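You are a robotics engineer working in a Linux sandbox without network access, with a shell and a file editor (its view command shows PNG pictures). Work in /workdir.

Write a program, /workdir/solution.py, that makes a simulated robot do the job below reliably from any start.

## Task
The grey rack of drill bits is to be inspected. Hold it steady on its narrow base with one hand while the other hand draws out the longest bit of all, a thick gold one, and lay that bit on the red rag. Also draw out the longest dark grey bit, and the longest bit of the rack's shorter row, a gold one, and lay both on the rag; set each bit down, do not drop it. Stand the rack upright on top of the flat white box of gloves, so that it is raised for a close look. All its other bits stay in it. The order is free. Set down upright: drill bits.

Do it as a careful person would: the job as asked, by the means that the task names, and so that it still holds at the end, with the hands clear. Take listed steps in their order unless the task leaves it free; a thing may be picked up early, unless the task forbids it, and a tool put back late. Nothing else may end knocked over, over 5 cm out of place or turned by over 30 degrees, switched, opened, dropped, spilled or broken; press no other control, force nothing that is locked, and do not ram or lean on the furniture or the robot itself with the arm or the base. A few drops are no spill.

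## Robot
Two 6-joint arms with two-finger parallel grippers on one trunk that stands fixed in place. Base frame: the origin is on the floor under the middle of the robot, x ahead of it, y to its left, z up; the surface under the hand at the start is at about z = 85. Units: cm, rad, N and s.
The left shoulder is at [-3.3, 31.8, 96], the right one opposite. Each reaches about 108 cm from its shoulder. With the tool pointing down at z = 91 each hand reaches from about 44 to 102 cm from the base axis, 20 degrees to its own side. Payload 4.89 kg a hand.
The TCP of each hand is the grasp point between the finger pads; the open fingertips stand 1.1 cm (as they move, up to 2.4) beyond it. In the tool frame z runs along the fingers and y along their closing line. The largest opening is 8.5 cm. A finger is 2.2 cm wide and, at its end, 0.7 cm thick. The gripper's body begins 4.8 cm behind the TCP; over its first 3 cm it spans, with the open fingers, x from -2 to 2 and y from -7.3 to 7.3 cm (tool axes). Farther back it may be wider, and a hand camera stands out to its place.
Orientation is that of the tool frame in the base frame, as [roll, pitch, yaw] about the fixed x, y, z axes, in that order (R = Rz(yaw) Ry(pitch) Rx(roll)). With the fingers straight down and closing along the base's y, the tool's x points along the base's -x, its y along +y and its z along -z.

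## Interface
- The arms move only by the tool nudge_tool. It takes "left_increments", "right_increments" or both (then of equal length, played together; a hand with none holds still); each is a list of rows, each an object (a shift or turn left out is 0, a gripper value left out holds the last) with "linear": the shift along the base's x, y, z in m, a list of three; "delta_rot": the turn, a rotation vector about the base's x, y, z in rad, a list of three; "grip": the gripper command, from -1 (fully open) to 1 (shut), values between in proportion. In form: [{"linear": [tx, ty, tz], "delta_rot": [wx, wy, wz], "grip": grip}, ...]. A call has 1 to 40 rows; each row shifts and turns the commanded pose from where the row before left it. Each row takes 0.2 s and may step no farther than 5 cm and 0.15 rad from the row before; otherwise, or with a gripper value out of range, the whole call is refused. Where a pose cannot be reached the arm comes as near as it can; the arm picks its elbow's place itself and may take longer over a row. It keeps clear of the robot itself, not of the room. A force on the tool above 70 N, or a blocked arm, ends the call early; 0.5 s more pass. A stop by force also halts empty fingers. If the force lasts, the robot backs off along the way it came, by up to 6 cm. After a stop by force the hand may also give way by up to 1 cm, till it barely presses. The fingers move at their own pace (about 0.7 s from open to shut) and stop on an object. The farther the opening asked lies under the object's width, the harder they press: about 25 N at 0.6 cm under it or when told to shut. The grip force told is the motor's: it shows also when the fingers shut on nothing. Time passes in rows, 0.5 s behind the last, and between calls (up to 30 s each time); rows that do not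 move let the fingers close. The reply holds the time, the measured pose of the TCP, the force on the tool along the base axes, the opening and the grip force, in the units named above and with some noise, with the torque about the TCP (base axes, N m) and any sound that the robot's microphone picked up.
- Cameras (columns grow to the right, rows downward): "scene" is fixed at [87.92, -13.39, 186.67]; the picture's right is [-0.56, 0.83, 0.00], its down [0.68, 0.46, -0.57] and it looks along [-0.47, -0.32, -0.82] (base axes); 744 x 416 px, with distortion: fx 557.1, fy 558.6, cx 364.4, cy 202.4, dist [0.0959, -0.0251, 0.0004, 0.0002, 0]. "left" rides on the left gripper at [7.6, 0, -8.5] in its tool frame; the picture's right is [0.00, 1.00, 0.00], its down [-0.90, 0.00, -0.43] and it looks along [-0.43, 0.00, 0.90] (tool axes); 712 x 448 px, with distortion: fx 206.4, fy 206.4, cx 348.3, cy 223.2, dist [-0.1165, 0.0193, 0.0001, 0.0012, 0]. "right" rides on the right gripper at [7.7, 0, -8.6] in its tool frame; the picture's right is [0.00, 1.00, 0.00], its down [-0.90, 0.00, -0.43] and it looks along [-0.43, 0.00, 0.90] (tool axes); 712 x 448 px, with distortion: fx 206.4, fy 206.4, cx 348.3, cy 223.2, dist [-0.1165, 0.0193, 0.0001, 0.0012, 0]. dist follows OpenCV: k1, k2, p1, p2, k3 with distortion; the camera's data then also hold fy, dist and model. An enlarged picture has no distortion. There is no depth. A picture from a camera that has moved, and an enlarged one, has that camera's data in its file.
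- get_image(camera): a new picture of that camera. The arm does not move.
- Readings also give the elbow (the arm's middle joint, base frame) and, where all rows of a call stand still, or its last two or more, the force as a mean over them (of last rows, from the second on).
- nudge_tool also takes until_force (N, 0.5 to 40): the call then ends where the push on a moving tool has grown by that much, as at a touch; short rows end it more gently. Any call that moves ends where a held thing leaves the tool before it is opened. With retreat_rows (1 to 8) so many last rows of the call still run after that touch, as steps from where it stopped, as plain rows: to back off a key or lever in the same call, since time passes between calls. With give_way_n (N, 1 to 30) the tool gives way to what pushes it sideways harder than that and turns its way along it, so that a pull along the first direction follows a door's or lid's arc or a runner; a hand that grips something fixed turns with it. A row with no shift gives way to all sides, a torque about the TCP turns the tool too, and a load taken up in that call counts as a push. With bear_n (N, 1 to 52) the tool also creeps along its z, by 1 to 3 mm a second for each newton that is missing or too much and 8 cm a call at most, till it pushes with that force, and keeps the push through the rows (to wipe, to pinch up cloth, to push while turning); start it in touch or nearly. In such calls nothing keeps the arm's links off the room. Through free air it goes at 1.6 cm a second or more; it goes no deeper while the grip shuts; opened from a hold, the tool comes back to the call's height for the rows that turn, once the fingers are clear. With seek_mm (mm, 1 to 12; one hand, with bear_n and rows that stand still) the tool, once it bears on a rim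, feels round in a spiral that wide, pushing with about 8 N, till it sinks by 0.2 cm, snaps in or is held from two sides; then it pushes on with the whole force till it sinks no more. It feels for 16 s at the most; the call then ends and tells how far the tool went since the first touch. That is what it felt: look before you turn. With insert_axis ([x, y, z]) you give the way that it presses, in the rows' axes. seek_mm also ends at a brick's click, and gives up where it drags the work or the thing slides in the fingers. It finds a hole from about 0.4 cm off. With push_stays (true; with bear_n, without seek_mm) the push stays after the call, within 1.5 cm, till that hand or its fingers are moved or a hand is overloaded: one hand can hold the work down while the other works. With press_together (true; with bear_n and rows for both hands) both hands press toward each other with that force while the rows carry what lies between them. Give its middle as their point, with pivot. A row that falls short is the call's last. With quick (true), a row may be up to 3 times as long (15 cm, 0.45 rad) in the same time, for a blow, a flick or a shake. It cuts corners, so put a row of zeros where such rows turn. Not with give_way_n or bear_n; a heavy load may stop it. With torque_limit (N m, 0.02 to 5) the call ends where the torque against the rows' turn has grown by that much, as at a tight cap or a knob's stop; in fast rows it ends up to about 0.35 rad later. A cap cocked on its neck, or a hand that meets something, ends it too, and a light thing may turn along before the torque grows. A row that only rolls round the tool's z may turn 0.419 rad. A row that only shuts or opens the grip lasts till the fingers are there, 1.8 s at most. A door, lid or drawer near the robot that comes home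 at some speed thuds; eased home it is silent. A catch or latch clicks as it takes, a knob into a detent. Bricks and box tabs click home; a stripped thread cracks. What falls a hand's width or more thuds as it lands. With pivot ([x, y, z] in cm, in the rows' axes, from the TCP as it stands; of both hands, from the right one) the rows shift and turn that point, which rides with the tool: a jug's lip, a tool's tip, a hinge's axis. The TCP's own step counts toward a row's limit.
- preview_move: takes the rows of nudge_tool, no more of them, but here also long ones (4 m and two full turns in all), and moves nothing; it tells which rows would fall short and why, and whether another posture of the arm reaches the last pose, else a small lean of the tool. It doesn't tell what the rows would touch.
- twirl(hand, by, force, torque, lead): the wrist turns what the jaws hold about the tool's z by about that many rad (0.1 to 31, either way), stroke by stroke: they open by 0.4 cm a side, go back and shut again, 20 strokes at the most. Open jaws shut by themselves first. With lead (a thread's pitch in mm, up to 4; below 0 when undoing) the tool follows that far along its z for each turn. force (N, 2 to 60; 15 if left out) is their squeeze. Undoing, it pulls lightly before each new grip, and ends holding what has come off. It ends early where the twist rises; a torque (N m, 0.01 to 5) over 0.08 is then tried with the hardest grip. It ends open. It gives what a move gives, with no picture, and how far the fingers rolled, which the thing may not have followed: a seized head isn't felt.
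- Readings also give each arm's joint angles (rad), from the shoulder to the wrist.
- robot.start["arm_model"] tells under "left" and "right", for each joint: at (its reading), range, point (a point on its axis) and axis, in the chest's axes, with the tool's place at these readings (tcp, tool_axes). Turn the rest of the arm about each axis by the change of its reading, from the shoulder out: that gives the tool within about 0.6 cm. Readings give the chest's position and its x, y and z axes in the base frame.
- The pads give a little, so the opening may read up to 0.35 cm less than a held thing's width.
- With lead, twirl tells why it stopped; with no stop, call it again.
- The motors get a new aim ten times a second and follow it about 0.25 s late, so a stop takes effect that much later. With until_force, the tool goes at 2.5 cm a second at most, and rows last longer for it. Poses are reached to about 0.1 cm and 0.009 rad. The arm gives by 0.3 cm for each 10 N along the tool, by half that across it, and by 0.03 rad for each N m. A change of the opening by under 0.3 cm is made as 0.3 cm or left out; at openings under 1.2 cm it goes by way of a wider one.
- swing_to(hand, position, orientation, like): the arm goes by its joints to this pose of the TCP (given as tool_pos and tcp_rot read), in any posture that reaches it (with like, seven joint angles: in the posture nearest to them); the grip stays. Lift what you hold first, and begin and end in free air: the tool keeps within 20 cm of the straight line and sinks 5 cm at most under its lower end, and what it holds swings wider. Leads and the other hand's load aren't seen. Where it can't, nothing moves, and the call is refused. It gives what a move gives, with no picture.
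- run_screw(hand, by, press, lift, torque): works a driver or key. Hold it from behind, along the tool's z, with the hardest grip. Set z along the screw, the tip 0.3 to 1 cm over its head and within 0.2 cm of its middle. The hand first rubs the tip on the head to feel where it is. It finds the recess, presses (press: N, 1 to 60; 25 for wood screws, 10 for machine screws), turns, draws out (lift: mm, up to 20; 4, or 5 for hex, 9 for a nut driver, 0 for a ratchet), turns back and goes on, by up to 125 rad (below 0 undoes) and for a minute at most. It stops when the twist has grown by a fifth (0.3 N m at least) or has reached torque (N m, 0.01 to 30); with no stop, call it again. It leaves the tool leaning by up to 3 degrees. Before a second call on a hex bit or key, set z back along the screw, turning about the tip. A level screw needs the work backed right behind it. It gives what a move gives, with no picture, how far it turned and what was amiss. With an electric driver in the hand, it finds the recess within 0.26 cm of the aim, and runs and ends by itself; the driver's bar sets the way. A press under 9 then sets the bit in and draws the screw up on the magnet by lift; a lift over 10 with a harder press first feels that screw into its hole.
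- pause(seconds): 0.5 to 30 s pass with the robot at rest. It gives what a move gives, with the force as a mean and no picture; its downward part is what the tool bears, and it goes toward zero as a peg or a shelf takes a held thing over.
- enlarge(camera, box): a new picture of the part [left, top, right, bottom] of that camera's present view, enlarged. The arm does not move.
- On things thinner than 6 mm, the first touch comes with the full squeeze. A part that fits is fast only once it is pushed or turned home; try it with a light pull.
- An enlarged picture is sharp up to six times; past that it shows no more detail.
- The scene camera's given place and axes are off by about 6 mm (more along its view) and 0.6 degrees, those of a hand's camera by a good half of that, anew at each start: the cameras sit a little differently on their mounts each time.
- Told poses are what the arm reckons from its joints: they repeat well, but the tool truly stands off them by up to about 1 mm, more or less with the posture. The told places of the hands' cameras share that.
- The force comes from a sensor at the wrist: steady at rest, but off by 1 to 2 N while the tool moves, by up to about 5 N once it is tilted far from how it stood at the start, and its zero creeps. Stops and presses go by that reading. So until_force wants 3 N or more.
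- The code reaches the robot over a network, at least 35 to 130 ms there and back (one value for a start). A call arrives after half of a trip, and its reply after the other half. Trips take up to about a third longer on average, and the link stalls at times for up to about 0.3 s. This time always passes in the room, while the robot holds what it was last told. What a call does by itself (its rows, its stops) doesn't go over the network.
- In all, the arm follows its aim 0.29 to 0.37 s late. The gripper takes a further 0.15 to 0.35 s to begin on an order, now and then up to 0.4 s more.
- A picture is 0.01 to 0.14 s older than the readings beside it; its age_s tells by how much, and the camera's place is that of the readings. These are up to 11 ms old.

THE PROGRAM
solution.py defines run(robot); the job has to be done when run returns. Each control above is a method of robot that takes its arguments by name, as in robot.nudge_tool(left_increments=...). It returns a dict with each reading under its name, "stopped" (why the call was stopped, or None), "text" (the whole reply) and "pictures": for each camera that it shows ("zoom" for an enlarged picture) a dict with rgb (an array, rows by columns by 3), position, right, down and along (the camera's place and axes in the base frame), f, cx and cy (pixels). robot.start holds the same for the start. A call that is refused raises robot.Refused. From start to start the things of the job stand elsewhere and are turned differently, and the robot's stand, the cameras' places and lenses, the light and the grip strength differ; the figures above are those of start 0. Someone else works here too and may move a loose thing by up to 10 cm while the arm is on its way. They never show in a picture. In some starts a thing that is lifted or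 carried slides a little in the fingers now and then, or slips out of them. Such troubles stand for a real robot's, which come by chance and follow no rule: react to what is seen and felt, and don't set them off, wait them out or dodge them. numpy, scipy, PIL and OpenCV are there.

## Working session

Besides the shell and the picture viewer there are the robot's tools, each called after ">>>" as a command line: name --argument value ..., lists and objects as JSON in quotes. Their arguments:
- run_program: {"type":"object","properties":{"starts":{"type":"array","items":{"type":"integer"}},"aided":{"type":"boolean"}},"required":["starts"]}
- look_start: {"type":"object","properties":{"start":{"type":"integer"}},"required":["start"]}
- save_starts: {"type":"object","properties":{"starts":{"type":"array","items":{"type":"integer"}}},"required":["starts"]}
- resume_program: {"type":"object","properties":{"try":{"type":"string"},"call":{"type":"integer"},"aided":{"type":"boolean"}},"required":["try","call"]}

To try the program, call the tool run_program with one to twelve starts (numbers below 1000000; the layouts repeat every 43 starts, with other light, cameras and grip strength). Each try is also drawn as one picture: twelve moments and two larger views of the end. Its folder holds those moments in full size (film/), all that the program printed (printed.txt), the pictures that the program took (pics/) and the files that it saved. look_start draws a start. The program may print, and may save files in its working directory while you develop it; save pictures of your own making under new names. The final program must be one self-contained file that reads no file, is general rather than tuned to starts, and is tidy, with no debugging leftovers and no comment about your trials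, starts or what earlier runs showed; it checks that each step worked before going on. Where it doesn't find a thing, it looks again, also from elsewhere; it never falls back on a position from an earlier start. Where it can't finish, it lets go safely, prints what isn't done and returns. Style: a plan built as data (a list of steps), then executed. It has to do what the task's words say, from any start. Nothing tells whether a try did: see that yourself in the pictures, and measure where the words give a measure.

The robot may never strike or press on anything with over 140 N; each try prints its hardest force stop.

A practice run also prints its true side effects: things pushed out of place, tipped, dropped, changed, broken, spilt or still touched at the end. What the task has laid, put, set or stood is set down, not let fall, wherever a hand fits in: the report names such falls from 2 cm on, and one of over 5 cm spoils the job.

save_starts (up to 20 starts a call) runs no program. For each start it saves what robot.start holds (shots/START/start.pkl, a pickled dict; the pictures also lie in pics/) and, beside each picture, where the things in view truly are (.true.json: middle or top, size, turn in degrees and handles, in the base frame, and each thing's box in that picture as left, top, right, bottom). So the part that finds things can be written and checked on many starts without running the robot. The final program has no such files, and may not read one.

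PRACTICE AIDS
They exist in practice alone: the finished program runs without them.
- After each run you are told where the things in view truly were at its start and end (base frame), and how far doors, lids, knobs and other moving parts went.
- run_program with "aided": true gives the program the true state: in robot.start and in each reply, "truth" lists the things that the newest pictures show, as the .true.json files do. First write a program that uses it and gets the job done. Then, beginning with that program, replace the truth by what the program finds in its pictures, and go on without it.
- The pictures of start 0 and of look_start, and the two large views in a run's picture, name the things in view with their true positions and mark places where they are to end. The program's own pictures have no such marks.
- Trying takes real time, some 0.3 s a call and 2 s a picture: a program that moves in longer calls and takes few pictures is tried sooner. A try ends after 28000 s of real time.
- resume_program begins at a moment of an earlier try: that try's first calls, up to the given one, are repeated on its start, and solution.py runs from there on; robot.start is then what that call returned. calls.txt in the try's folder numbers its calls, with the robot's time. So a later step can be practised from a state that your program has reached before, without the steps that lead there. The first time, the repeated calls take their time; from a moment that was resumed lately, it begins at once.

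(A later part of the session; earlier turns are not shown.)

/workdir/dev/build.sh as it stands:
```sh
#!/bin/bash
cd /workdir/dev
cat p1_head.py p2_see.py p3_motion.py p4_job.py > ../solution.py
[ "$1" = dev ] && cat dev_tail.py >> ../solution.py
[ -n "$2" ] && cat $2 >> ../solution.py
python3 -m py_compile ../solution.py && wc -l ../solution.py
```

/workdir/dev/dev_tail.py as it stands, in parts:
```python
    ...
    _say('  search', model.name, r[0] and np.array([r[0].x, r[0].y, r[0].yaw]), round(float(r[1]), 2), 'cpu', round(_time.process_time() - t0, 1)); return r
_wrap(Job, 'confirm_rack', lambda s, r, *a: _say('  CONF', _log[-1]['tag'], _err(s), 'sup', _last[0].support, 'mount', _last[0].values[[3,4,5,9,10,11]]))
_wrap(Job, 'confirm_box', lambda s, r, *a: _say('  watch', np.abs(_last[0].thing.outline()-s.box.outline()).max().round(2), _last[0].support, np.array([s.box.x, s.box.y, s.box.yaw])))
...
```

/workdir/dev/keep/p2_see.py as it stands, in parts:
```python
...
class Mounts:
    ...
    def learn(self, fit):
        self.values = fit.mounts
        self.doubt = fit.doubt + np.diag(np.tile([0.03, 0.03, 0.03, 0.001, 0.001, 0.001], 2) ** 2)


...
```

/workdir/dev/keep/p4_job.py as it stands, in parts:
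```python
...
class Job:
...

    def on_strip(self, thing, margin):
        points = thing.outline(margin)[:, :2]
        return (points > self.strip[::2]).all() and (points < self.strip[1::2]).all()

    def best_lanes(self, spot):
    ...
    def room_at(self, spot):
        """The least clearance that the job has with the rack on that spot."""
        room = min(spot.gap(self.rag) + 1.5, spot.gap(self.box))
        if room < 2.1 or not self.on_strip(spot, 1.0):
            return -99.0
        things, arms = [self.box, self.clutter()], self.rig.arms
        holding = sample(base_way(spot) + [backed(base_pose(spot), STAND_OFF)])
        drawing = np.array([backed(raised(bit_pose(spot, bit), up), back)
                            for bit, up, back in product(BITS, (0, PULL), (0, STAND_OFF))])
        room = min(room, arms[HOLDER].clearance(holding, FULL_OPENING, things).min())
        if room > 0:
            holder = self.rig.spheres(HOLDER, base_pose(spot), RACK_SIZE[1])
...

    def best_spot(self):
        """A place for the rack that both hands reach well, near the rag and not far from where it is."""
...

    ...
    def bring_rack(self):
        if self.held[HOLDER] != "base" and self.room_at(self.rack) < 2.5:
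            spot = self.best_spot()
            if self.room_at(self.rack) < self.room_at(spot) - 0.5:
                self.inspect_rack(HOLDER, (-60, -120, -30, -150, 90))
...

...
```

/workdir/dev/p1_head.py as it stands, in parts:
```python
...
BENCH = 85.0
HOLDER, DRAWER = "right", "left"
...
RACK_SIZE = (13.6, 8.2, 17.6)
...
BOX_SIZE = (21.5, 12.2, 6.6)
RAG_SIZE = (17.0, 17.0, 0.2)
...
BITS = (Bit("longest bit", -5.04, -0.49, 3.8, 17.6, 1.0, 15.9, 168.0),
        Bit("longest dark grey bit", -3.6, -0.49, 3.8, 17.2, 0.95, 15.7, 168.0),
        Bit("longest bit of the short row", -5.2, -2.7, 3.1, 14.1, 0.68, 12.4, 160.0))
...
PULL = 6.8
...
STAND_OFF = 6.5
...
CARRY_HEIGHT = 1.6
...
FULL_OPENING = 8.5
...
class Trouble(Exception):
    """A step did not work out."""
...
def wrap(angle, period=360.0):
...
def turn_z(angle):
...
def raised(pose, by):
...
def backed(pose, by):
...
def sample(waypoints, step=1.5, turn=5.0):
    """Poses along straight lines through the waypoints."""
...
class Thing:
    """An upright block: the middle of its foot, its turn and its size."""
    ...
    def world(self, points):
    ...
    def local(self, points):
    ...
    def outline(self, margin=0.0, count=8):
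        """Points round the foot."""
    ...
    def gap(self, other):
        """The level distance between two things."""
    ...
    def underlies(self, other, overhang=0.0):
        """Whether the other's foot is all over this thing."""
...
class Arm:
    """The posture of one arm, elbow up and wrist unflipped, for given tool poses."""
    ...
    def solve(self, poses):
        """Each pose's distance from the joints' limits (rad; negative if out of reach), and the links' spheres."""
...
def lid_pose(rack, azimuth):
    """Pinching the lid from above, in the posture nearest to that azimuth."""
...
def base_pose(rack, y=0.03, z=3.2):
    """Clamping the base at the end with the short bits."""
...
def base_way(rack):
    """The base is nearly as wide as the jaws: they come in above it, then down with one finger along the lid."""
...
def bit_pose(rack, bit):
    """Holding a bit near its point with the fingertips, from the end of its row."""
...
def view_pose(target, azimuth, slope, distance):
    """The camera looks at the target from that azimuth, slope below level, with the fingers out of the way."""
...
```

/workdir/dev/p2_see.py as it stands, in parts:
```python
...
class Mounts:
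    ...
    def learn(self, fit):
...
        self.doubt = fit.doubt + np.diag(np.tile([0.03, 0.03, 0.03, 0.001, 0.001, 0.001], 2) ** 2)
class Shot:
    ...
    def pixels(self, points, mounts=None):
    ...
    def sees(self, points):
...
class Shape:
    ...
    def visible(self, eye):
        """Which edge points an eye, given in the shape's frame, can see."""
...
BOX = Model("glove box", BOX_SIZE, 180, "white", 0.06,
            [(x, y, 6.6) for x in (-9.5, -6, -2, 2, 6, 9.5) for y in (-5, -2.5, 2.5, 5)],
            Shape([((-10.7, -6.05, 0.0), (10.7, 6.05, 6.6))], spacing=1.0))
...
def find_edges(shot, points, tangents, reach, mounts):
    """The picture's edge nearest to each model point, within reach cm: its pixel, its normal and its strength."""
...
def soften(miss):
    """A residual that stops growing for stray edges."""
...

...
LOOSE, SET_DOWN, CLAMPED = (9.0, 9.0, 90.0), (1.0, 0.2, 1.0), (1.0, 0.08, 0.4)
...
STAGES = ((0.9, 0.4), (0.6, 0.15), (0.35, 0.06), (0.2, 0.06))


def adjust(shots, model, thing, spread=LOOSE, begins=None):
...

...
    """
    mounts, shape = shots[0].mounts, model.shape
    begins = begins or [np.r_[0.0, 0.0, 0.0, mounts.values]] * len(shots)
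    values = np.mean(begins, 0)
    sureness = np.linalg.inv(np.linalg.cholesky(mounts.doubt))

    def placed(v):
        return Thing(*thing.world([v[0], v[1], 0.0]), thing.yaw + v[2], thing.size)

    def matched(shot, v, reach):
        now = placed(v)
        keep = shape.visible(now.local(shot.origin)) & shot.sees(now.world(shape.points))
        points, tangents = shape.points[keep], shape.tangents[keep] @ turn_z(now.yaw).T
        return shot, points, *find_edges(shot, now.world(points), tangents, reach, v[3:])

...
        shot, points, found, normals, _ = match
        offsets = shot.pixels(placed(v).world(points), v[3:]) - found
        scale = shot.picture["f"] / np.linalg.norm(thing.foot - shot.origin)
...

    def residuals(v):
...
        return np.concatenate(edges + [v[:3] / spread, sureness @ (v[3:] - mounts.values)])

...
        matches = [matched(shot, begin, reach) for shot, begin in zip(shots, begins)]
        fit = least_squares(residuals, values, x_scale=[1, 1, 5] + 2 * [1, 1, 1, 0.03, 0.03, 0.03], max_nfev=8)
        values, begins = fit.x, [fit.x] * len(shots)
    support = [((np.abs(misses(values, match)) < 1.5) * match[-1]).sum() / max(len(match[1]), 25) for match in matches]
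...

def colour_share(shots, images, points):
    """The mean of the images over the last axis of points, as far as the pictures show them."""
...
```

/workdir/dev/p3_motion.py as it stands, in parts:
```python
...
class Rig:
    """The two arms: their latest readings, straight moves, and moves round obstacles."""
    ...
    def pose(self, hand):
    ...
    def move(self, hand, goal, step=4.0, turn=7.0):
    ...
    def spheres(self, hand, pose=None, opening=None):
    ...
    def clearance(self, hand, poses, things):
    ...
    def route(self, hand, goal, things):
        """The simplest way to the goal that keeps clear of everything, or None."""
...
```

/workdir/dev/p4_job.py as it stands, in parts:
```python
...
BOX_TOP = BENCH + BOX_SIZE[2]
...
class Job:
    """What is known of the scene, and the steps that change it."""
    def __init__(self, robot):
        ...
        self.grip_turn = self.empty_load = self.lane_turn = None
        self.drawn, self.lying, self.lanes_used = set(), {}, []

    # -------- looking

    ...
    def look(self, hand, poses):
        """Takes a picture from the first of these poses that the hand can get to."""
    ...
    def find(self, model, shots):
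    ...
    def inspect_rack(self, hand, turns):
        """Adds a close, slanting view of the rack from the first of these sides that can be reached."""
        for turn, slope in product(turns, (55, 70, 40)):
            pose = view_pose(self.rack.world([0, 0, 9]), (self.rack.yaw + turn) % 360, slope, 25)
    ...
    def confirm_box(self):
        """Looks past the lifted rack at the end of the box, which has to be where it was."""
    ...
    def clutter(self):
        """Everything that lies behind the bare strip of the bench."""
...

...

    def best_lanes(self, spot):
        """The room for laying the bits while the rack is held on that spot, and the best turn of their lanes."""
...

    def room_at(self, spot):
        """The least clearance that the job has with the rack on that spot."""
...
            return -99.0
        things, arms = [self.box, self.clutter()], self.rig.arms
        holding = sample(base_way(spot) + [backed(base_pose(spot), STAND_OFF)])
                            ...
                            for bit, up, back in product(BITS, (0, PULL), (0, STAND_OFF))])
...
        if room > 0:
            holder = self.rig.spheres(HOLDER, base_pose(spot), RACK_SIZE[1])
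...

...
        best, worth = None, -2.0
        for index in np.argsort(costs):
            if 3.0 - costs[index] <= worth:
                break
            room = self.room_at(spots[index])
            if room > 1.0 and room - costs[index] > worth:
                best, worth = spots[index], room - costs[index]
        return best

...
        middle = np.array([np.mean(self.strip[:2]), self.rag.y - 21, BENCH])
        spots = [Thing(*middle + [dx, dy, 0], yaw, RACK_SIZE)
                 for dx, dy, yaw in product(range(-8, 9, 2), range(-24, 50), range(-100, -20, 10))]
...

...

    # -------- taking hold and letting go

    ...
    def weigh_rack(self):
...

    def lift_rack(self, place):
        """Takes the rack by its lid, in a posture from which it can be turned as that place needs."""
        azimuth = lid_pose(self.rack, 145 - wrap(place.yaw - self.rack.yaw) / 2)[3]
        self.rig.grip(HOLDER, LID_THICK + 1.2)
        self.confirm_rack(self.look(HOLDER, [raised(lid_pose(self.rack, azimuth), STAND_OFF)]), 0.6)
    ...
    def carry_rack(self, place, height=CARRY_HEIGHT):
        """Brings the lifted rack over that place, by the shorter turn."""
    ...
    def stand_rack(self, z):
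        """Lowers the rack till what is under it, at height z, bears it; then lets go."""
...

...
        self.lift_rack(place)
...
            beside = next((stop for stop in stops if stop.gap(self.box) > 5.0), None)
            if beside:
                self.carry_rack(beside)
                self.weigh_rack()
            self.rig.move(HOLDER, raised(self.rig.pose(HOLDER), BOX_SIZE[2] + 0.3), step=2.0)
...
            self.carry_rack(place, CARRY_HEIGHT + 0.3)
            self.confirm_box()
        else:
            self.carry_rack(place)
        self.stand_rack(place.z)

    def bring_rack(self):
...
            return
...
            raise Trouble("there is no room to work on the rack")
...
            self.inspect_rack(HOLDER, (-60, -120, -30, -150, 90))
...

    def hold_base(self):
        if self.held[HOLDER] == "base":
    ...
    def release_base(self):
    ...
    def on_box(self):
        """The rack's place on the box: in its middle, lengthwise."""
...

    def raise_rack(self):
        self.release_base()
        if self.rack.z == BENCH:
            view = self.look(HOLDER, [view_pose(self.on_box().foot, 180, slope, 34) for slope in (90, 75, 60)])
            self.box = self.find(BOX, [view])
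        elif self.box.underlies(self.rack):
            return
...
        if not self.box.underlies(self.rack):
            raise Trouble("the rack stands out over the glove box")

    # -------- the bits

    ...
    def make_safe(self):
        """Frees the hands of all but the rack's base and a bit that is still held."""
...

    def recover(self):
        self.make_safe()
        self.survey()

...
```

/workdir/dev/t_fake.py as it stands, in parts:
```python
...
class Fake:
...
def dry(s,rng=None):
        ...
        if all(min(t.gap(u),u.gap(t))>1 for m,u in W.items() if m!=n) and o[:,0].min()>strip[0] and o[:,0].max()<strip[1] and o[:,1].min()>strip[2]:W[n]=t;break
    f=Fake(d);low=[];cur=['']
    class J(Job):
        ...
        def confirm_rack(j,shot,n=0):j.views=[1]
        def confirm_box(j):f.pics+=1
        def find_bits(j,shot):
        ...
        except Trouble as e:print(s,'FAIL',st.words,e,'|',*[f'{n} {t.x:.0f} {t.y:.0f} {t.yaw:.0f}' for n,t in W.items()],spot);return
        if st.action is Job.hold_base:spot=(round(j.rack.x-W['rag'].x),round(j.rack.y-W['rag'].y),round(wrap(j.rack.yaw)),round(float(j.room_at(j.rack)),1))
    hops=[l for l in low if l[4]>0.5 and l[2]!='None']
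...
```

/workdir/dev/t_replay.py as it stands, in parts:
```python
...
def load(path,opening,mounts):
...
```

```bash
cd /workdir/dev && mkdir -p keep && cp p1_head.py p2_see.py p3_motion.py p4_job.py keep/ && cp ../solution.py keep/solution_024.py && python3 - <<'E'
s=open('p2_see.py').read()
a=s.index('Fit = namedtuple('); b=s.index('def colour_share(')
new='''# A fit's values are the thing's shift along its x and y, its turn, and the cameras' mounts.
Fit = namedtuple("Fit", "thing support values doubt")
LOOSE, SET_DOWN, CLAMPED = (9.0, 9.0, 90.0), (1.0, 0.2, 1.0), (1.0, 0.08, 0.4)
# For each stage of a fit: how far it looks for an edge, and how far off an edge still counts in full.
STAGES = ((0.9, 0.4), (0.6, 0.15), (0.35, 0.06), (0.2, 0.06))


def adjust(shots, model, thing, spread=LOOSE, begins=None):
    """Fits the thing to the pictures' edges, each picture from its own values to begin with.

    The spread is how far the thing may be off along its x and y and in its turn.
    """
    mounts, shape = shots[0].mounts, model.shape
    begins = begins or [np.r_[0.0, 0.0, 0.0, mounts.values]] * len(shots)
    values = np.mean(begins, 0)
    sureness = np.linalg.inv(np.linalg.cholesky(mounts.doubt))

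    def placed(v):
        return Thing(*thing.world([v[0], v[1], 0.0]), thing.yaw + v[2], thing.size)

    def matched(shot, v, reach):
        now = placed(v)
        keep = shape.visible(now.local(shot.origin)) & shot.sees(now.world(shape.points))
        points, tangents = shape.points[keep], shape.tangents[keep] @ turn_z(now.yaw).T
        return shot, points, *find_edges(shot, now.world(points), tangents, reach, v[3:])

    def misses(v, match, leeway=model.waver):
        shot, points, found, normals, _ = match
        offsets = shot.pixels(placed(v).world(points), v[3:]) - found
        scale = shot.picture["f"] / np.linalg.norm(thing.foot - shot.origin)
        return (offsets * normals).sum(1) / max(scale * leeway, 0.8)

    def residuals(v):
        edges = [soften(misses(v, match, leeway)) * match[-1] * 0.3 for match in matches]
        return np.concatenate(edges + [v[:3] / spread, sureness @ (v[3:] - mounts.values)])

    for reach, leeway in np.maximum(STAGES, [2.5 * model.waver, model.waver]):
        matches = [matched(shot, begin, reach) for shot, begin in zip(shots, begins)]
        fit = least_squares(residuals, values, x_scale=[1, 1, 5] + 2 * [1, 1, 1, 0.03, 0.03, 0.03], max_nfev=8)
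        values, begins = fit.x, [fit.x] * len(shots)
    support = [((np.abs(misses(values, match)) < 1.5) * match[-1]).sum() / max(len(match[1]), 25) for match in matches]
    return Fit(placed(values), np.array(support), values, np.linalg.inv(fit.jac.T @ fit.jac)[3:, 3:])


def settle(shots, model, thing, spread=LOOSE):
    """The best of several fits, since a thing's edges run side by side.

    They begin a little apart, and one begins from what each picture shows by itself.
    """
    shifts = np.array([(0, 0), (0, -1), (0, 1), (-1, 0), (1, 0)]) * np.minimum(spread[:2], 0.9)
    begins = [np.r_[shift, 0.0, shots[0].mounts.values] for shift in shifts]

    def best(group, choices):
        return max((adjust(group, model, thing, spread, choice) for choice in choices), key=lambda fit: fit.support.sum())

    singly = [best([shot], [[begin] for begin in begins]).values for shot in shots]
    return best(shots, [singly] + [[begin] * len(shots) for begin in begins])


'''
s=s[:a]+new+s[b:]
assert s.count("self.values = fit.mounts")==1
s=s.replace("self.values = fit.mounts","self.values = fit.values[3:]")
open('p2_see.py','w').write(s)
t=open('dev_tail.py').read().replace("_last[0].mounts[[0,1,2,6,7,8]]","_last[0].values[[3,4,5,9,10,11]]"); open('dev_tail.py','w').write(t)

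j=open('p4_job.py').read()
def rep(a,b):
    global j
    assert j.count(a)==1,a
    j=j.replace(a,b)
rep('''        room = min(spot.gap(self.rag) + 1.5, spot.gap(self.box))
        if room < 2.1 or not self.on_strip(spot, 1.0):
            return -99.0
''','''        if not self.can_stand(spot):
            return -99.0
''')
rep('''        room = min(room, arms[HOLDER].clearance(holding, FULL_OPENING, things).min())
''','''        room = arms[HOLDER].clearance(holding, FULL_OPENING, things).min()
''')
rep('''    def on_strip(self, thing, margin):
        points = thing.outline(margin)[:, :2]
        return (points > self.strip[::2]).all() and (points < self.strip[1::2]).all()
''','''    def can_stand(self, spot):
        """Whether the rack has a firm footing there: amid the box's top, or on bare bench."""
        if spot.z == BOX_TOP:
            return np.linalg.norm(self.box.local(spot.foot)[:2]) < 2.0
        points = spot.outline(1.0)[:, :2]
        return ((points > self.strip[::2]).all() and (points < self.strip[1::2]).all()
                and spot.gap(self.rag) > 0.6 and spot.gap(self.box) > 2.1)
''')
a=j.index('    def best_spot(self):'); b=j.index('    # -------- taking hold and letting go')
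j=j[:a]+'''    def roomiest(self, spots, costs):
        """The spot with the most room for its cost, or None if none has room enough."""
        best, worth = None, -2.0
        for index in np.argsort(costs):
            if 3.0 - costs[index] <= worth:
                break
            room = self.room_at(spots[index])
            if room > 1.0 and room - costs[index] > worth:
                best, worth = spots[index], room - costs[index]
        return best

    def bench_spot(self):
        """A place on the bench that both hands reach well, near the rag and not far from the rack."""
        middle = np.array([np.mean(self.strip[:2]), self.rag.y - 21, BENCH])
        spots = [Thing(*middle + [dx, dy, 0], yaw, RACK_SIZE)
                 for dx, dy, yaw in product(range(-8, 9, 2), range(-24, 50), range(-100, -20, 10))]
        return self.roomiest(spots, [0.05 * np.linalg.norm(spot.foot - middle) + 0.01 * abs(spot.yaw + 55)
                                     + 0.01 * np.linalg.norm(spot.foot - self.rack.foot) for spot in spots])

    def box_spot(self):
        """A place on the box that both hands reach well, as near to lengthwise as can be."""
        spots = [replace(self.on_box(), yaw=yaw) for yaw in range(-100, -20, 5)]
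        return self.roomiest(spots, [0.02 * abs(wrap(spot.yaw - self.box.yaw, 180)) for spot in spots])

'''+j[b:]
a=j.index('    def bring_rack(self):'); b=j.index('    def hold_base(self):')
j=j[:a]+'''    def move_rack(self, place):
        """Carries the rack low to that place; it is lifted over the box's edge only when it is there."""
        self.lift_rack(place)
        if self.rack.z < place.z:
            stops = [replace(place, x=x, y=y, z=BENCH) for x, y, _ in np.linspace(place.foot, self.rack.foot, 60)]
            beside = next((stop for stop in stops if stop.gap(self.box) > 5.0), None)
            if beside:
                self.carry_rack(beside)
                self.weigh_rack()
            self.rig.move(HOLDER, raised(self.rig.pose(HOLDER), BOX_SIZE[2] + 0.3), step=2.0)
        if place.z == BOX_TOP:
            self.carry_rack(place, CARRY_HEIGHT + 0.3)
            self.confirm_box()
        else:
            self.carry_rack(place)
        self.stand_rack(place.z)

    def bring_rack(self):
        """Stands the rack where there is room to draw its bits: on the bench or, failing that, on the box."""
        room = self.room_at(self.rack)
        if self.held[HOLDER] == "base" or room > (2.5 if self.rack.z == BENCH else 0.5):
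            return
        spot = self.bench_spot() or self.box_spot()
        if spot is None:
            raise Trouble("there is no room to work on the rack")
        if room < self.room_at(spot) - 0.5:
            self.inspect_rack(HOLDER, (-60, -120, -30, -150, 90))
            self.move_rack(spot)

'''+j[b:]
a=j.index('    def raise_rack(self):'); b=j.index('    # -------- the bits')
j=j[:a]+'''    def raise_rack(self):
        self.release_base()
        if self.rack.z == BENCH:
            view = self.look(HOLDER, [view_pose(self.on_box().foot, 180, slope, 34) for slope in (90, 75, 60)])
            self.box = self.find(BOX, [view])
        elif self.box.underlies(self.rack):
            return
        self.move_rack(self.on_box())
        if not self.box.underlies(self.rack):
            raise Trouble("the rack stands out over the glove box")

'''+j[b:]
open('p4_job.py','w').write(j)
E
./build.sh && time python3 t_first.py 2,3
```

```text
1237 ../solution.py
seed 2 58 lid y [0.07 0.14 0.58] x [0.06 0.16 0.28] bad 1 cpu 5.7
    024_start899 2 [-0.2  -0.27  0.05] [-0.27 -0.71 -0.07] [ 0.28 -0.58] [0.73 0.76 0.54 0.78]
seed 3 58 lid y [0.08 0.14 0.58] x [0.06 0.16 0.86] bad 1 cpu 6.3
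    014_start207 3 [-0.2  -0.96  7.  ] [-0.68 -0.85  0.83] [-0.86 -0.58] [0.85 0.83 0.42 0.64]
real	6m40.681s
user	11m46.704s
sys	0m2.156s
```

```bash
cd /workdir/dev && python3 - <<'E'
j=open('p4_job.py').read()
def rep(a,b):
    global j
    assert j.count(a)==1,a
    j=j.replace(a,b)
rep('''        """Adds a close, slanting view of the rack from the first of these sides that can be reached."""
        for turn, slope in product(turns, (55, 70, 40)):''','''        """Adds a close, slanting view of the rack from one of these sides; from another after each setback."""
        for turn, slope in product(np.roll(turns, -self.setbacks), (55, 70, 40)):''')
rep('''        self.drawn, self.lying, self.lanes_used = set(), {}, []
''','''        self.drawn, self.lying, self.lanes_used = set(), {}, []
        self.setbacks = 0
''')
rep('''    def recover(self):
        self.make_safe()''','''    def recover(self):
        self.setbacks += 1
        self.make_safe()''')
open('p4_job.py','w').write(j)
t=open('t_fake.py').read()
if 'BOXONLY' not in t:
    t=t.replace("        def confirm_box(j):","        def bench_spot(j):return None if os.environ.get('BOXONLY') else Job.bench_spot(j)\n        def confirm_box(j):")
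    t=t.replace("round(float(j.room_at(j.rack)),1))","round(float(j.room_at(j.rack)),1),j.rack.z)")
    open('t_fake.py','w').write(t)
E
./build.sh; export OMP_NUM_THREADS=1 OPENBLAS_NUM_THREADS=1; (python3 t_fake.py 0 > /tmp/f0.txt 2>&1 &  BOXONLY=1 python3 t_fake.py 0 -v > /tmp/fb.txt 2>&1; wait); cut -c1-200 /tmp/f0.txt; echo; sed 's/np.float64//g' /tmp/fb.txt | cut -c1-170
```

```text
1239 ../solution.py
0 (0, -21, -70, 3.0, np.float64(85.0)) 225 t 219 90 21 min 0.8 right None 2 0.0 slack [0.8, 9.3] bring_rack []
2 (0, -21, -70, 3.0, np.float64(85.0)) 225 t 214 90 21 min 0.4 left None 2 0.0 slack [6.2, 0.4] move_bit []
4 (-2, -18, -60, 3.0, np.float64(85.0)) 225 t 214 93 21 min 1.6 right lid 2 0.0 load [1.6, 1.6] bring_rack [('left', "Bit(name='lo", '4', '2.6')]
6 (0, -21, -70, 3.0, np.float64(85.0)) 225 t 212 90 21 min -1.1 right lid 2 0.0 (60, 300, 6) [-1.1, 8.6] bring_rack []
8 (0, -17, -70, 1.4, np.float64(85.0)) 225 t 218 91 21 min -2.6 right lid 2 0.0 (60, 300, 6) [-2.6, 8.6] bring_rack []
9 (-2, -18, -60, 3.0, np.float64(85.0)) 225 t 217 93 21 min 1.6 right lid 2 0.0 load [1.6, 1.6] bring_rack [('left', "Bit(name='lo", '4', '2.6')]
10 (-2, -21, -60, 3.0, np.float64(85.0)) 225 t 214 90 21 min 0.4 right None 2 0.0 slack [0.4, 9.3] survey []
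18 (0, -21, -70, 3.0, np.float64(85.0)) 225 t 213 90 21 min 0.6 right lid 2 0.0 (60, 300, 6) [0.6, 8.6] bring_rack []
26 (-2, -21, -60, 3.0, np.float64(85.0)) 225 t 215 90 21 min 0.3 left None 2 0.0 slack [6.2, 0.3] move_bit []
29 (0, -21, -70, 3.0, np.float64(85.0)) 225 t 212 90 21 min -0.8 right lid 2 0.0 (60, 300, 6) [-0.8, 8.6] bring_rack []
33 (-2, -21, -60, 3.0, np.float64(85.0)) 225 t 214 90 21 min 0.2 left None 2 0.0 slack [6.2, 0.2] move_bit []
38 (0, -21, -70, 3.0, np.float64(85.0)) 225 t 217 91 21 min 0.3 right None 2 0.0 slack [0.3, 9.3] survey []
40 (-2, -21, -60, 3.0, np.float64(85.0)) 225 t 212 90 21 min 0.3 left None 2 0.0 slack [6.2, 0.3] move_bit []
42 (-2, -21, -60, 3.0, np.float64(85.0)) 225 t 212 90 21 min 0.5 right lid 2 0.0 (60, 300, 6) [0.5, 10.0] bring_rack []
2.115123607

0 FAIL bring the rack within reach of both hands there is no room to work on the rack | rack 45 -44 17 glove box 54 -92 77 rag 48 -19 0 None
1 FAIL bring the rack within reach of both hands there is no room to work on the rack | rack 45 -60 -32 glove box 55 -88 -145 rag 53 -24 0 None
2 FAIL bring the rack within reach of both hands there is no room to work on the rack | rack 58 -35 -96 glove box 51 -82 115 rag 53 -14 0 None
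3 FAIL bring the rack within reach of both hands there is no room to work on the rack | rack 46 -43 -121 glove box 47 -81 79 rag 43 -14 0 None
4 FAIL bring the rack within reach of both hands there is no room to work on the rack | rack 47 -49 -22 glove box 48 -67 165 rag 48 -19 0 None
5 FAIL bring the rack within reach of both hands there is no room to work on the rack | rack 47 -45 60 glove box 49 -63 167 rag 48 -19 0 None
6 FAIL bring the rack within reach of both hands there is no room to work on the rack | rack 57 -42 -151 glove box 43 -79 -22 rag 48 -19 0 None
7 FAIL bring the rack within reach of both hands there is no room to work on the rack | rack 50 -40 -152 glove box 50 -89 -29 rag 48 -19 0 None
8 FAIL bring the rack within reach of both hands there is no room to work on the rack | rack 53 -45 -24 glove box 39 -63 33 rag 43 -19 0 None
9 FAIL bring the rack within reach of both hands there is no room to work on the rack | rack 44 -43 50 glove box 45 -70 -68 rag 48 -19 0 None
10 FAIL bring the rack within reach of both hands there is no room to work on the rack | rack 46 -38 158 glove box 44 -65 154 rag 48 -14 0 None
11 FAIL bring the rack within reach of both hands there is no room to work on the rack | rack 49 -39 -105 glove box 47 -93 78 rag 43 -19 0 None
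12 FAIL bring the rack within reach of both hands there is no room to work on the rack | rack 54 -34 -97 glove box 44 -69 -19 rag 48 -14 0 None
13 FAIL bring the rack within reach of both hands there is no room to work on the rack | rack 40 -37 81 glove box 45 -77 -172 rag 43 -14 0 None
14 FAIL bring the rack within reach of both hands there is no room to work on the rack | rack 46 -40 103 glove box 49 -64 90 rag 48 -19 0 None
15 FAIL bring the rack within reach of both hands there is no room to work on the rack | rack 43 -56 26 glove box 38 -89 -71 rag 43 -24 0 None
16 FAIL bring the rack within reach of both hands there is no room to work on the rack | rack 48 -43 -157 glove box 49 -86 -97 rag 48 -19 0 None
17 FAIL bring the rack within reach of both hands there is no room to work on the rack | rack 49 -58 99 glove box 51 -86 7 rag 48 -14 0 None
18 FAIL bring the rack within reach of both hands there is no room to work on the rack | rack 58 -42 -83 glove box 43 -81 54 rag 48 -19 0 None
19 FAIL bring the rack within reach of both hands there is no room to work on the rack | rack 42 -53 23 glove box 43 -74 172 rag 43 -24 0 None
20 FAIL bring the rack within reach of both hands there is no room to work on the rack | rack 54 -35 -68 glove box 48 -70 103 rag 48 -14 0 None
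21 FAIL bring the rack within reach of both hands there is no room to work on the rack | rack 38 -56 170 glove box 43 -86 -137 rag 43 -24 0 None
22 FAIL bring the rack within reach of both hands there is no room to work on the rack | rack 46 -44 -117 glove box 46 -82 -56 rag 48 -14 0 None
23 (1, -32, -80, 3.0, (85.0)) 225 t 183 74 18 min 1.6 right lid 2 0.0 load [1.6, 1.6] raise_rack []
24 FAIL bring the rack within reach of both hands there is no room to work on the rack | rack 43 -41 83 glove box 47 -79 -126 rag 48 -14 0 None
25 FAIL bring the rack within reach of both hands there is no room to work on the rack | rack 54 -38 -70 glove box 45 -64 53 rag 48 -19 0 None
26 FAIL bring the rack within reach of both hands there is no room to work on the rack | rack 48 -51 -147 glove box 58 -87 -120 rag 53 -19 0 None
27 FAIL bring the rack within reach of both hands there is no room to work on the rack | rack 43 -45 -59 glove box 42 -73 -48 rag 43 -14 0 None
28 FAIL bring the rack within reach of both hands there is no room to work on the rack | rack 56 -46 -90 glove box 50 -72 178 rag 48 -24 0 None
29 FAIL bring the rack within reach of both hands there is no room to work on the rack | rack 57 -39 -174 glove box 44 -68 -38 rag 48 -19 0 None
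30 FAIL bring the rack within reach of both hands there is no room to work on the rack | rack 45 -45 24 glove box 40 -95 -47 rag 43 -24 0 None
31 FAIL bring the rack within reach of both hands there is no room to work on the rack | rack 41 -52 -172 glove box 50 -87 62 rag 48 -19 0 None
32 FAIL bring the rack within reach of both hands there is no room to work on the rack | rack 41 -43 -44 glove box 48 -81 -154 rag 48 -14 0 None
33 FAIL bring the rack within reach of both hands there is no room to work on the rack | rack 51 -39 1 glove box 59 -81 98 rag 53 -19 0 None
34 FAIL bring the rack within reach of both hands there is no room to work on the rack | rack 43 -37 -163 glove box 43 -71 179 rag 48 -14 0 None
35 FAIL bring the rack within reach of both hands there is no room to work on the rack | rack 43 -33 166 glove box 46 -81 -107 rag 48 -14 0 None
36 FAIL bring the rack within reach of both hands there is no room to work on the rack | rack 46 -45 130 glove box 38 -86 -106 rag 43 -14 0 None
37 FAIL bring the rack within reach of both hands there is no room to work on the rack | rack 43 -59 28 glove box 39 -91 -40 rag 43 -19 0 None
38 FAIL bring the rack within reach of both hands there is no room to work on the rack | rack 38 -45 -73 glove box 40 -74 -156 rag 43 -19 0 None
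39 FAIL bring the rack within reach of both hands there is no room to work on the rack | rack 48 -34 100 glove box 43 -81 152 rag 48 -14 0 None
40 FAIL bring the rack within reach of both hands there is no room to work on the rack | rack 49 -54 19 glove box 51 -78 -95 rag 53 -19 0 None
41 FAIL bring the rack within reach of both hands there is no room to work on the rack | rack 52 -56 -13 glove box 45 -82 -90 rag 53 -24 0 None
42 (-5, -46, -90, 1.9, (91.6)) 225 t 212 87 20 min 0.5 right lid 2 0.0 (60, 300, 6) [0.5, 8.1] bring_rack []
0.191808088
```

```bash
cd /workdir/dev && cat > _d.py <<'E'
from t_replay import *
import pickle
st=pickle.load(open('/workdir/shots/14/start.pkl','rb'))
class R: start=st
j=Job(R); j.strip=(33.5,62.,-120.5,25.); j.rag=Thing(47.48,-19.45,85,1,RAG_SIZE); j.box=Thing(48.29,-64.18,85,90.5,BOX_SIZE); j.rack=Thing(44.85,-39.5,85,102.4,RACK_SIZE)
def parts(spot):
    things,arms=[j.box,j.clutter()],j.rig.arms
    holding=sample(base_way(spot)+[backed(base_pose(spot),STAND_OFF)])
    drawing=np.array([backed(raised(bit_pose(spot,bit),up),back) for bit,up,back in product(BITS,(0,PULL),(0,STAND_OFF))])
    holder=j.rig.spheres(HOLDER,base_pose(spot),RACK_SIZE[1])
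    return np.minimum(arms[HOLDER].clearance(holding,FULL_OPENING,things),9),np.minimum(arms[DRAWER].clearance(drawing,2.,things,holder),9),np.array(j.best_lanes(spot))
if __name__=='__main__':
  for y in (-64,-60,-56):
    for yaw in range(-110,-20,10): print(y,yaw,*parts(Thing(48.3,y,BOX_TOP,yaw,RACK_SIZE)))
E
python3 _d.py
```

```text
-64 -110 [6.62 9.   9.   9.   9.   1.86 9.   9.  ] [-5.7   8.34  9.    9.    9.    9.    7.32  8.05] [  3. 225.]
-64 -100 [7.32 9.   9.   9.   9.   1.86 9.   9.  ] [-5.7   8.33  9.    9.    9.    9.    7.62  8.05] [  3. 225.]
-64 -90 [7.94 9.   9.   9.   9.   1.86 8.31 9.  ] [-5.7   8.36  9.    9.    9.    9.    9.    5.09] [  3. 225.]
-64 -80 [8.45 9.   9.   9.   9.   1.86 7.28 9.  ] [-5.7   8.38  9.    9.    9.    9.    9.    0.99] [  3. 225.]
-64 -70 [8.84 9.   9.   9.   9.   1.86 6.48 9.  ] [-5.7   8.37  9.    9.    9.    9.    9.   -1.9 ] [  3. 225.]
-64 -60 [7.35 9.   9.   9.   9.   1.86 5.92 9.  ] [-5.7   8.33  9.    9.    9.    9.    9.   -7.43] [  3. 225.]
-64 -50 [5.97 9.   9.   9.   9.   1.86 4.72 9.  ] [ -5.7    8.26   9.     9.     9.     9.     9.   -11.86] [  3. 225.]
-64 -40 [5.04 9.   9.   9.   9.   1.86 3.91 9.  ] [ -5.7    8.18   9.     9.     9.     9.     9.   -10.17] [  3. 225.]
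-64 -30 [4.67 9.   9.   9.   9.   1.86 3.64 9.  ] [ -5.7    8.12   9.     9.     9.     9.     9.   -10.06] [  3. 225.]
-60 -110 [6.43 9.   9.   9.   9.   1.86 9.   9.  ] [-5.7   8.51  9.    9.    9.    9.    7.37  8.05] [  3. 225.]
-60 -100 [7.14 9.   9.   9.   9.   1.86 9.   9.  ] [-5.7   8.5   9.    9.    9.    9.    7.74  8.05] [  3. 225.]
-60 -90 [7.76 9.   9.   9.   9.   1.86 8.31 9.  ] [-0.8   9.    9.    9.    9.    9.    9.    6.09] [  3. 225.]
-60 -80 [8.3  9.   9.   9.   9.   1.86 7.28 9.  ] [1.27 9.   9.   9.   9.   9.   9.   1.74] [  3. 225.]
-60 -70 [8.72 9.   9.   9.   9.   1.86 6.48 9.  ] [ 1.37  9.    9.    9.    9.    9.    9.   -1.78] [  3. 225.]
-60 -60 [9.   9.   9.   9.   9.   1.86 5.92 9.  ] [-0.46  9.    9.    9.    9.    9.    9.   -5.63] [  3. 225.]
-60 -50 [7.93 9.   9.   9.   9.   1.86 4.72 9.  ] [ -5.7   9.    9.    9.    9.    9.    9.  -10.6] [  3. 225.]
-60 -40 [6.92 9.   9.   9.   9.   1.86 3.91 9.  ] [ -5.7    8.33   9.     9.     9.     9.     9.   -10.24] [  3. 225.]
-60 -30 [6.38 9.   9.   9.   9.   1.86 3.64 9.  ] [-5.7   8.26  9.    9.    9.    9.    9.   -9.9 ] [  3. 225.]
-56 -110 [6.2  9.   9.   9.   9.   1.86 9.   9.  ] [-5.7   9.    9.    9.    9.    9.    7.44  8.05] [  3. 225.]
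-56 -100 [6.92 9.   9.   9.   9.   1.86 9.   9.  ] [1.81 9.   9.   9.   9.   9.   7.89 8.05] [  3. 225.]
-56 -90 [7.56 9.   9.   9.   9.   1.86 8.31 9.  ] [4.45 9.   9.   9.   9.   9.   9.   7.42] [  3. 225.]
-56 -80 [8.12 9.   9.   9.   9.   1.86 7.28 9.  ] [5.7  9.   9.   9.   9.   9.   9.   2.97] [  3. 225.]
-56 -70 [8.58 9.   9.   9.   9.   1.86 6.48 9.  ] [ 5.85  9.    9.    9.    9.    9.    9.   -1.08] [  3. 225.]
-56 -60 [8.93 9.   9.   9.   9.   1.86 5.92 9.  ] [ 4.89  9.    9.    9.    9.    9.    9.   -3.83] [  3. 225.]
-56 -50 [9.   9.   9.   9.   9.   1.86 4.72 9.  ] [ 2.56  9.    9.    9.    9.    9.    9.   -8.91] [  3. 225.]
-56 -40 [8.45 9.   9.   9.   9.   1.86 3.91 9.  ] [ -3.32   9.     9.     9.     9.     9.     9.   -12.07] [  3. 225.]
-56 -30 [7.75 9.   9.   9.   9.   1.86 3.64 9.  ] [ -5.7    8.42   9.     9.     9.     9.     9.   -10.49] [  3. 225.]
```

```bash
cd /workdir/dev && cp keep/p4_job.py p4_job.py && python3 - <<'E'
j=open('p4_job.py').read()
def rep(a,b):
    global j
    assert j.count(a)==1,a
    j=j.replace(a,b)
rep('''        """Adds a close, slanting view of the rack from the first of these sides that can be reached."""
        for turn, slope in product(turns, (55, 70, 40)):''','''        """Adds a close, slanting view of the rack from one of these sides; from another after each setback."""
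        for turn, slope in product(np.roll(turns, -self.setbacks), (55, 70, 40)):''')
rep('''        self.drawn, self.lying, self.lanes_used = set(), {}, []
''','''        self.drawn, self.lying, self.lanes_used = set(), {}, []
        self.setbacks = 0
''')
rep('''    def recover(self):
        self.make_safe()''','''    def recover(self):
        self.setbacks += 1
        self.make_safe()''')
rep('''    def on_strip(self, thing, margin):
        points = thing.outline(margin)[:, :2]
        return (points > self.strip[::2]).all() and (points < self.strip[1::2]).all()
''','''    def footing(self, spot):
        """How far a rack on that spot stands clear of the rag, the box and the edges of the bare strip."""
        points = spot.outline(0.3)[:, :2]
        return min(spot.gap(self.rag), spot.gap(self.box) - 1.5,
                   (points - self.strip[::2]).min(), (self.strip[1::2] - points).min())
''')
a=j.index('    def room_at(self, spot):'); b=j.index('    # -------- taking hold and letting go')
j=j[:a]+'''    def room_at(self, spot, floor=-0.5):
        """The least clearance that the job has with the rack on that spot; below the floor it is not worked out."""
        things, arms = [self.box, self.clutter()], self.rig.arms
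        room = 2 * self.footing(spot)
        if room > floor:
            holding = sample(base_way(spot) + [backed(base_pose(spot), STAND_OFF)])
            room = min(room, arms[HOLDER].clearance(holding, FULL_OPENING, things).min())
        if room > floor:
            drawing = np.array([backed(raised(bit_pose(spot, bit), up), back)
                                for bit, up, back in product(BITS, (0, PULL), (0, STAND_OFF))])
            holder = self.rig.spheres(HOLDER, base_pose(spot), RACK_SIZE[1])
            room = min(room, arms[DRAWER].clearance(drawing, 2.0, things, holder).min())
            if room > floor:
                return min(room, self.best_lanes(spot)[0])
        return -99.0

    def best_spot(self):
        """A place for the rack that both hands reach well, near the rag and not far from where it is."""
        middle = np.array([np.mean(self.strip[:2]), self.rag.y - 21, BENCH])

        def cost(spot):
            return (0.05 * np.linalg.norm(spot.foot - middle) + 0.01 * abs(spot.yaw + 55)
                    + 0.01 * np.linalg.norm(spot.foot - self.rack.foot))

        fine = np.arange(-1.5, 1.6, 0.5)
        best, worth = Thing(*middle, -60, RACK_SIZE), -9.0
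        for changes in (product(range(-8, 9, 2), range(-24, 50), range(-40, 40, 10)), product(fine, fine, 5 * fine)):
            spots = [replace(best, x=best.x + dx, y=best.y + dy, yaw=best.yaw + turn) for dx, dy, turn in changes]
            for spot in sorted(spots, key=cost):
                if 3.0 - cost(spot) <= worth:
                    break
                room = self.room_at(spot, max(worth + cost(spot), -0.5))
                value = min(room, 3 * room - 2.4) - cost(spot)
                if value > worth:
                    best, worth = spot, value
        if self.room_at(best) < 0.5:
            raise Trouble("there is no room to work on the rack")
        return best

'''+j[b:]
rep('''self.room_at(self.rack) < 2.5:''','''self.room_at(self.rack) < 2.0:''')
rep('''self.room_at(self.rack) < self.room_at(spot) - 0.5:''','''self.room_at(self.rack) < 0.65 * self.room_at(spot):''')
open('p4_job.py','w').write(j)
t=open('t_fake.py').read()
t=t.replace("        def bench_spot(j):return None if os.environ.get('BOXONLY') else Job.bench_spot(j)\n","").replace(",1),j.rack.z)",",1))")
t=t.replace("    f=Fake(d);low=[]","    if os.environ.get('NOISE'):\n        g=np.random.default_rng([s,int(os.environ['NOISE'])]);W={n:replace(t,x=t.x+g.normal()*.5,y=t.y+g.normal()*.5,yaw=t.yaw+g.normal()) for n,t in W.items()};strip=tuple(np.array(strip)+g.normal(size=4)*.6)\n    f=Fake(d);low=[]")
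open('t_fake.py','w').write(t)
E
./build.sh; export OMP_NUM_THREADS=1 OPENBLAS_NUM_THREADS=1
cat > _e.py <<'E'
from _d import *
import time
t=time.time(); s=j.best_spot(); print(np.array([s.x,s.y,s.yaw]),j.room_at(s),*parts(s),j.footing(s),time.time()-t)
rng=np.random.default_rng(0); rag,box,strip=j.rag,j.box,j.strip
for k in range(10):
    n=lambda:rng.normal()*.6
    j.rag=replace(rag,x=rag.x+n(),y=rag.y+n(),yaw=1+2*n()); j.box=replace(box,x=box.x+n(),y=box.y+n(),yaw=90+2*n()); j.strip=tuple(np.array(strip)+rng.normal(size=4)*.7)
    t=time.time()
    try: s=j.best_spot(); print(np.array([s.x,s.y,s.yaw]),round(j.room_at(s),2),round(j.footing(s),2),round(time.time()-t,1))
    except Trouble as e: print(e)
E
(python3 t_fake.py 0 > /tmp/f0.txt 2>&1 & python3 _e.py; wait); sed 's/np.float64//g' /tmp/f0.txt | cut -c1-150
```

```text
1230 ../solution.py
[ 39.75 -35.95 -97.5 ] 1.9218132903857423 [5.62 9.   9.   9.   9.   1.95 9.   9.  ] [3.05 4.21 9.   9.   9.   9.   9.   8.05] [  3. 225.] 0.9609066451928712 3.7384073734283447
[ 47.54 -37.03 -55.  ] 1.45 1.06 2.9
[ 39.95 -35.93 -97.5 ] 2.24 1.25 2.8
[ 39.67 -35.13 -97.5 ] 2.09 1.04 4.9
[ 39.48 -36.08 -95.  ] 1.87 1.03 4.5
[ 48.45 -36.04 -55.  ] 1.74 1.12 1.8
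[ 40.14 -36.67 -97.5 ] 1.82 0.91 2.5
[ 48.27 -37.15 -52.5 ] 1.09 0.6 3.7
[ 39.35 -35.54 -95.  ] 1.56 0.92 3.5
[ 47.41 -37.33 -55.  ] 1.51 1.07 2.5
[ 46.6  -36.01 -55.  ] 1.73 1.07 2.4
0 (0, -21, -62, 3.0) 225 t 217 90 21 min 0.8 right None 2 0.0 slack [0.8, 9.3] bring_rack []
5 (0, -18, -57, 2.2) 225 t 215 93 21 min 1.6 right lid 2 0.0 load [1.6, 1.6] bring_rack [('left', "Bit(name='lo", '4', '2.6')]
6 (0, -21, -62, 3.0) 225 t 211 90 21 min -1.1 right lid 2 0.0 (60, 300, 6) [-1.1, 8.6] bring_rack []
8 (0, -17, -70, 1.4) 225 t 218 91 21 min -2.6 right lid 2 0.0 (60, 300, 6) [-2.6, 8.6] bring_rack []
10 (-1, -22, -58, 3.0) 225 t 214 90 21 min 0.4 right None 2 0.0 slack [0.4, 9.3] survey []
18 (0, -21, -63, 3.0) 225 t 212 90 21 min 0.6 right lid 2 0.0 (60, 300, 6) [0.6, 8.6] bring_rack []
25 (0, -18, -55, 2.1) 225 t 215 93 21 min 1.6 right lid 2 0.0 load [1.6, 1.6] bring_rack [('left', "Bit(name='lo", '4', '2.6')]
29 (0, -21, -62, 3.0) 225 t 210 90 21 min -0.8 right lid 2 0.0 (60, 300, 6) [-0.8, 8.6] bring_rack []
38 (0, -21, -70, 3.0) 225 t 217 91 21 min 0.3 right None 2 0.0 slack [0.3, 9.3] survey []
42 (-1, -21, -60, 3.0) 225 t 212 90 21 min 0.5 right lid 2 0.0 (60, 300, 6) [0.5, 9.0] bring_rack []
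1.9320908639302328
```

```bash
cd /workdir/dev; export OMP_NUM_THREADS=1 OPENBLAS_NUM_THREADS=1
( (for n in 1 2 3; do NOISE=$n python3 t_fake.py 0; done) > /tmp/fn.txt 2>&1 & (for n in 1 2 3; do python3 t_fake.py $n; done) > /tmp/fm.txt 2>&1; wait); echo noise; grep -E "FAIL|Error|^[0-9.]*$" /tmp/fn.txt | cut -c1-220; echo mover; grep -E "FAIL|Error|^[0-9.]*$" /tmp/fm.txt | cut -c1-220
```

```text
noise
35 FAIL bring the rack within reach of both hands no clear way for the right hand | rack 43 -34 166 glove box 46 -80 -109 rag 49 -14 -0 None
1.9399960298139534
2.061717468255814
35 FAIL bring the rack within reach of both hands no clear way for the right hand | rack 43 -34 167 glove box 46 -81 -107 rag 48 -14 0 None
1.9595706005116278
mover
2.8841546310930233
8 FAIL bring the rack within reach of both hands there is no room to work on the rack | rack 53 -45 -24 glove box 39 -63 33 rag 41 -25 2 None
2.915899632069767
23 FAIL lay the longest dark grey bit on the rag no clear way for the left hand | rack 49 -56 -80 glove box 41 -94 -81 rag 53 -33 10 (-4, -23, -80, 2.8)
2.243520343651163
```

```bash
cd /workdir/dev; cat > _f.py <<'E'
import sys,os
s,seed=int(sys.argv[1]),int(sys.argv[2]); sys.argv=['x','0']
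import t_fake as F, numpy as np, traceback
old=F.Rig.travel
def travel(self,hand,goal,things,step=4.,turn=7.):
    if self.route(hand,goal,things) is None:
        print([f.name for f in traceback.extract_stack()][-6:]); print('from',self.pose(hand),'to',goal)
        print(np.minimum(self.clearance(hand,self.pose(hand)[None],things),20),np.minimum(self.clearance(hand,goal[None],things),20))
        print(np.minimum(self.clearance(hand,F.sample([self.pose(hand),goal]),things),20))
    old(self,hand,goal,things,step,turn)
F.Rig.travel=travel
F.dry(s,np.random.default_rng(s+100*seed) if seed else None)
E
NOISE=1 python3 _f.py 35 0; NOISE=3 python3 _f.py 35 0; python3 _f.py 23 3
```

```text
['bring_rack', 'lift_rack', 'look', 'go', 'travel', 'travel']
from [ 41.7  -30.27 110.79 105.72 119.4 ] to [ 42.2  -36.96 107.3  -14.28  90.  ]
[ 7.37 20.   20.   20.   20.   20.   20.    5.73 20.  ] [-2.7  20.   20.   20.   20.   20.   20.    2.23 20.  ]
[-2.7  20.   20.   20.   20.   20.   20.    2.23 20.  ]
35 FAIL bring the rack within reach of both hands no clear way for the right hand | rack 43 -34 166 glove box 46 -80 -109 rag 49 -14 -0 None
['bring_rack', 'lift_rack', 'look', 'go', 'travel', 'travel']
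from [ 41.66 -30.59 110.79 107.18 119.4 ] to [ 42.34 -37.27 107.3  -12.82  90.  ]
[ 7.37 20.   20.   20.   20.   20.   20.    5.73 20.  ] [-2.2  20.   20.   20.   20.   20.   20.    2.23 20.  ]
[-2.2  20.   20.   20.   20.   20.   20.    2.23 20.  ]
35 FAIL bring the rack within reach of both hands no clear way for the right hand | rack 43 -34 167 glove box 46 -81 -107 rag 48 -14 0 None
['move_bit', 'draw', 'look', 'go', 'travel', 'travel']
from [ 52.16 -25.86  94.12 279.72  78.  ] to [ 45.95 -44.51 102.43 105.98 168.  ]
[ 6.76 20.   20.   20.   20.   20.    8.85 14.98  5.65 19.8 ] [ 8.22  5.26 20.   20.   20.   20.   11.71  2.16 12.55  8.24]
[-0.92  5.26 20.   20.   20.   20.    8.85  2.16  5.65 -1.76]
23 FAIL lay the longest dark grey bit on the rag no clear way for the left hand | rack 49 -56 -80 glove box 41 -94 -81 rag 53 -33 10 (-4, -23, -80, 2.8)
```

```bash
cd /workdir/dev; cat > _g.py <<'E'
from t_replay import *
import pickle
st=pickle.load(open('/workdir/shots/35/start.pkl','rb')); arm=Arm(st,'right'); print(arm.limits)
rng=np.random.default_rng(0); res=[]
for k in range(4000):
    rack=Thing(rng.uniform(37,60),rng.uniform(-62,-30),85,rng.uniform(-180,180),RACK_SIZE)
    if k%2: place=Thing(rng.uniform(40,52),rng.uniform(-46,-32),85,rng.choice([-62,-62,-70,-55,-97]),RACK_SIZE)
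    else:
        rack=Thing(rng.uniform(40,52),rng.uniform(-46,-32),85,rng.choice([-62,-62,-70,-55,-97]),RACK_SIZE)
        place=Thing(rng.uniform(38,58),rng.uniform(-95,-60),BOX_TOP,rack.yaw+rng.uniform(-90,90),RACK_SIZE)
    turn=wrap(place.yaw-rack.yaw)
    def sl(a,turn): return 15*(arm.solve(np.array([raised(lid_pose(rack,a),6.5),raised(lid_pose(place,a+turn),2)]))[0].min()-.08)
    old=sl(lid_pose(rack,145-turn/2)[3],turn)
    opts=rack.yaw%180+np.array([-180,0,180,360])
    new=max(sl(a,turn) for a in opts); both=max(new,max(sl(a,turn-360*np.sign(turn)) for a in opts))
    res.append((k%2,old,new,both,rack.yaw,turn,rack.x,rack.y))
res=np.array(res)
for m in (1,0):
    r=res[res[:,0]==m]; print(m,(r[:,1:4]<.3).mean(0),r[:,1:4].min(0)); print(r[r[:,2]<.3][:10,1:])
E
python3 _g.py
```

```text
[[-2.97  2.97]
 [-1.66  1.95]
 [ 0.03  2.86]
 [-1.15  4.76]
 [-2.97  2.97]
 [-3.05  3.05]]
1 [0.01 0.   0.  ] [-3.74 -0.12  5.3 ]
[[  -0.12   -0.12    5.67  123.52 -178.52   45.46  -60.09]]
0 [0. 0. 0.] [6.25 6.25 6.25]
[]
```

```bash
cd /workdir/dev && python3 - <<'E'
j=open('p4_job.py').read()
def rep(a,b):
    global j
    assert j.count(a)==1,a
    j=j.replace(a,b)
rep('''    def lift_rack(self, place):
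        """Takes the rack by its lid, in a posture from which it can be turned as that place needs."""
        azimuth = lid_pose(self.rack, 145 - wrap(place.yaw - self.rack.yaw) / 2)[3]
''','''    def lid_azimuth(self, place):
        """The way round to pinch the lid that leaves the wrist room to turn the rack as that place needs."""
        turn = wrap(place.yaw - self.rack.yaw)
        options = lid_pose(self.rack, 145 - turn / 2)[3] + np.array([0, 180, -180])
        ends = [np.array([lid_pose(self.rack, azimuth), lid_pose(place, azimuth + turn)]) for azimuth in options]
        return options[np.argmax([min(self.rig.arms[HOLDER].solve(poses)[0].min(), 0.3) for poses in ends])]

    def lift_rack(self, place):
        """Takes the rack by its lid, to bring it to that place."""
        azimuth = self.lid_azimuth(place)
''')
open('p4_job.py','w').write(j)
E
./build.sh; export OMP_NUM_THREADS=1 OPENBLAS_NUM_THREADS=1
( (for n in 1 3 4 5 6; do NOISE=$n python3 t_fake.py 0; done) > /tmp/fn.txt 2>&1 & (for n in 4 5 6 7; do python3 t_fake.py $n; done) > /tmp/fm.txt 2>&1; wait); echo noise; grep -E "FAIL|Error|^[0-9.]*$" /tmp/fn.txt | cut -c1-220; echo mover; grep -E "FAIL|Error|^[0-9.]*$" /tmp/fm.txt | cut -c1-220
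```

```text
1237 ../solution.py
Still running in the background as job /tmp/bash_jobs.1000/4cd95706f800 (pid 8793).
```

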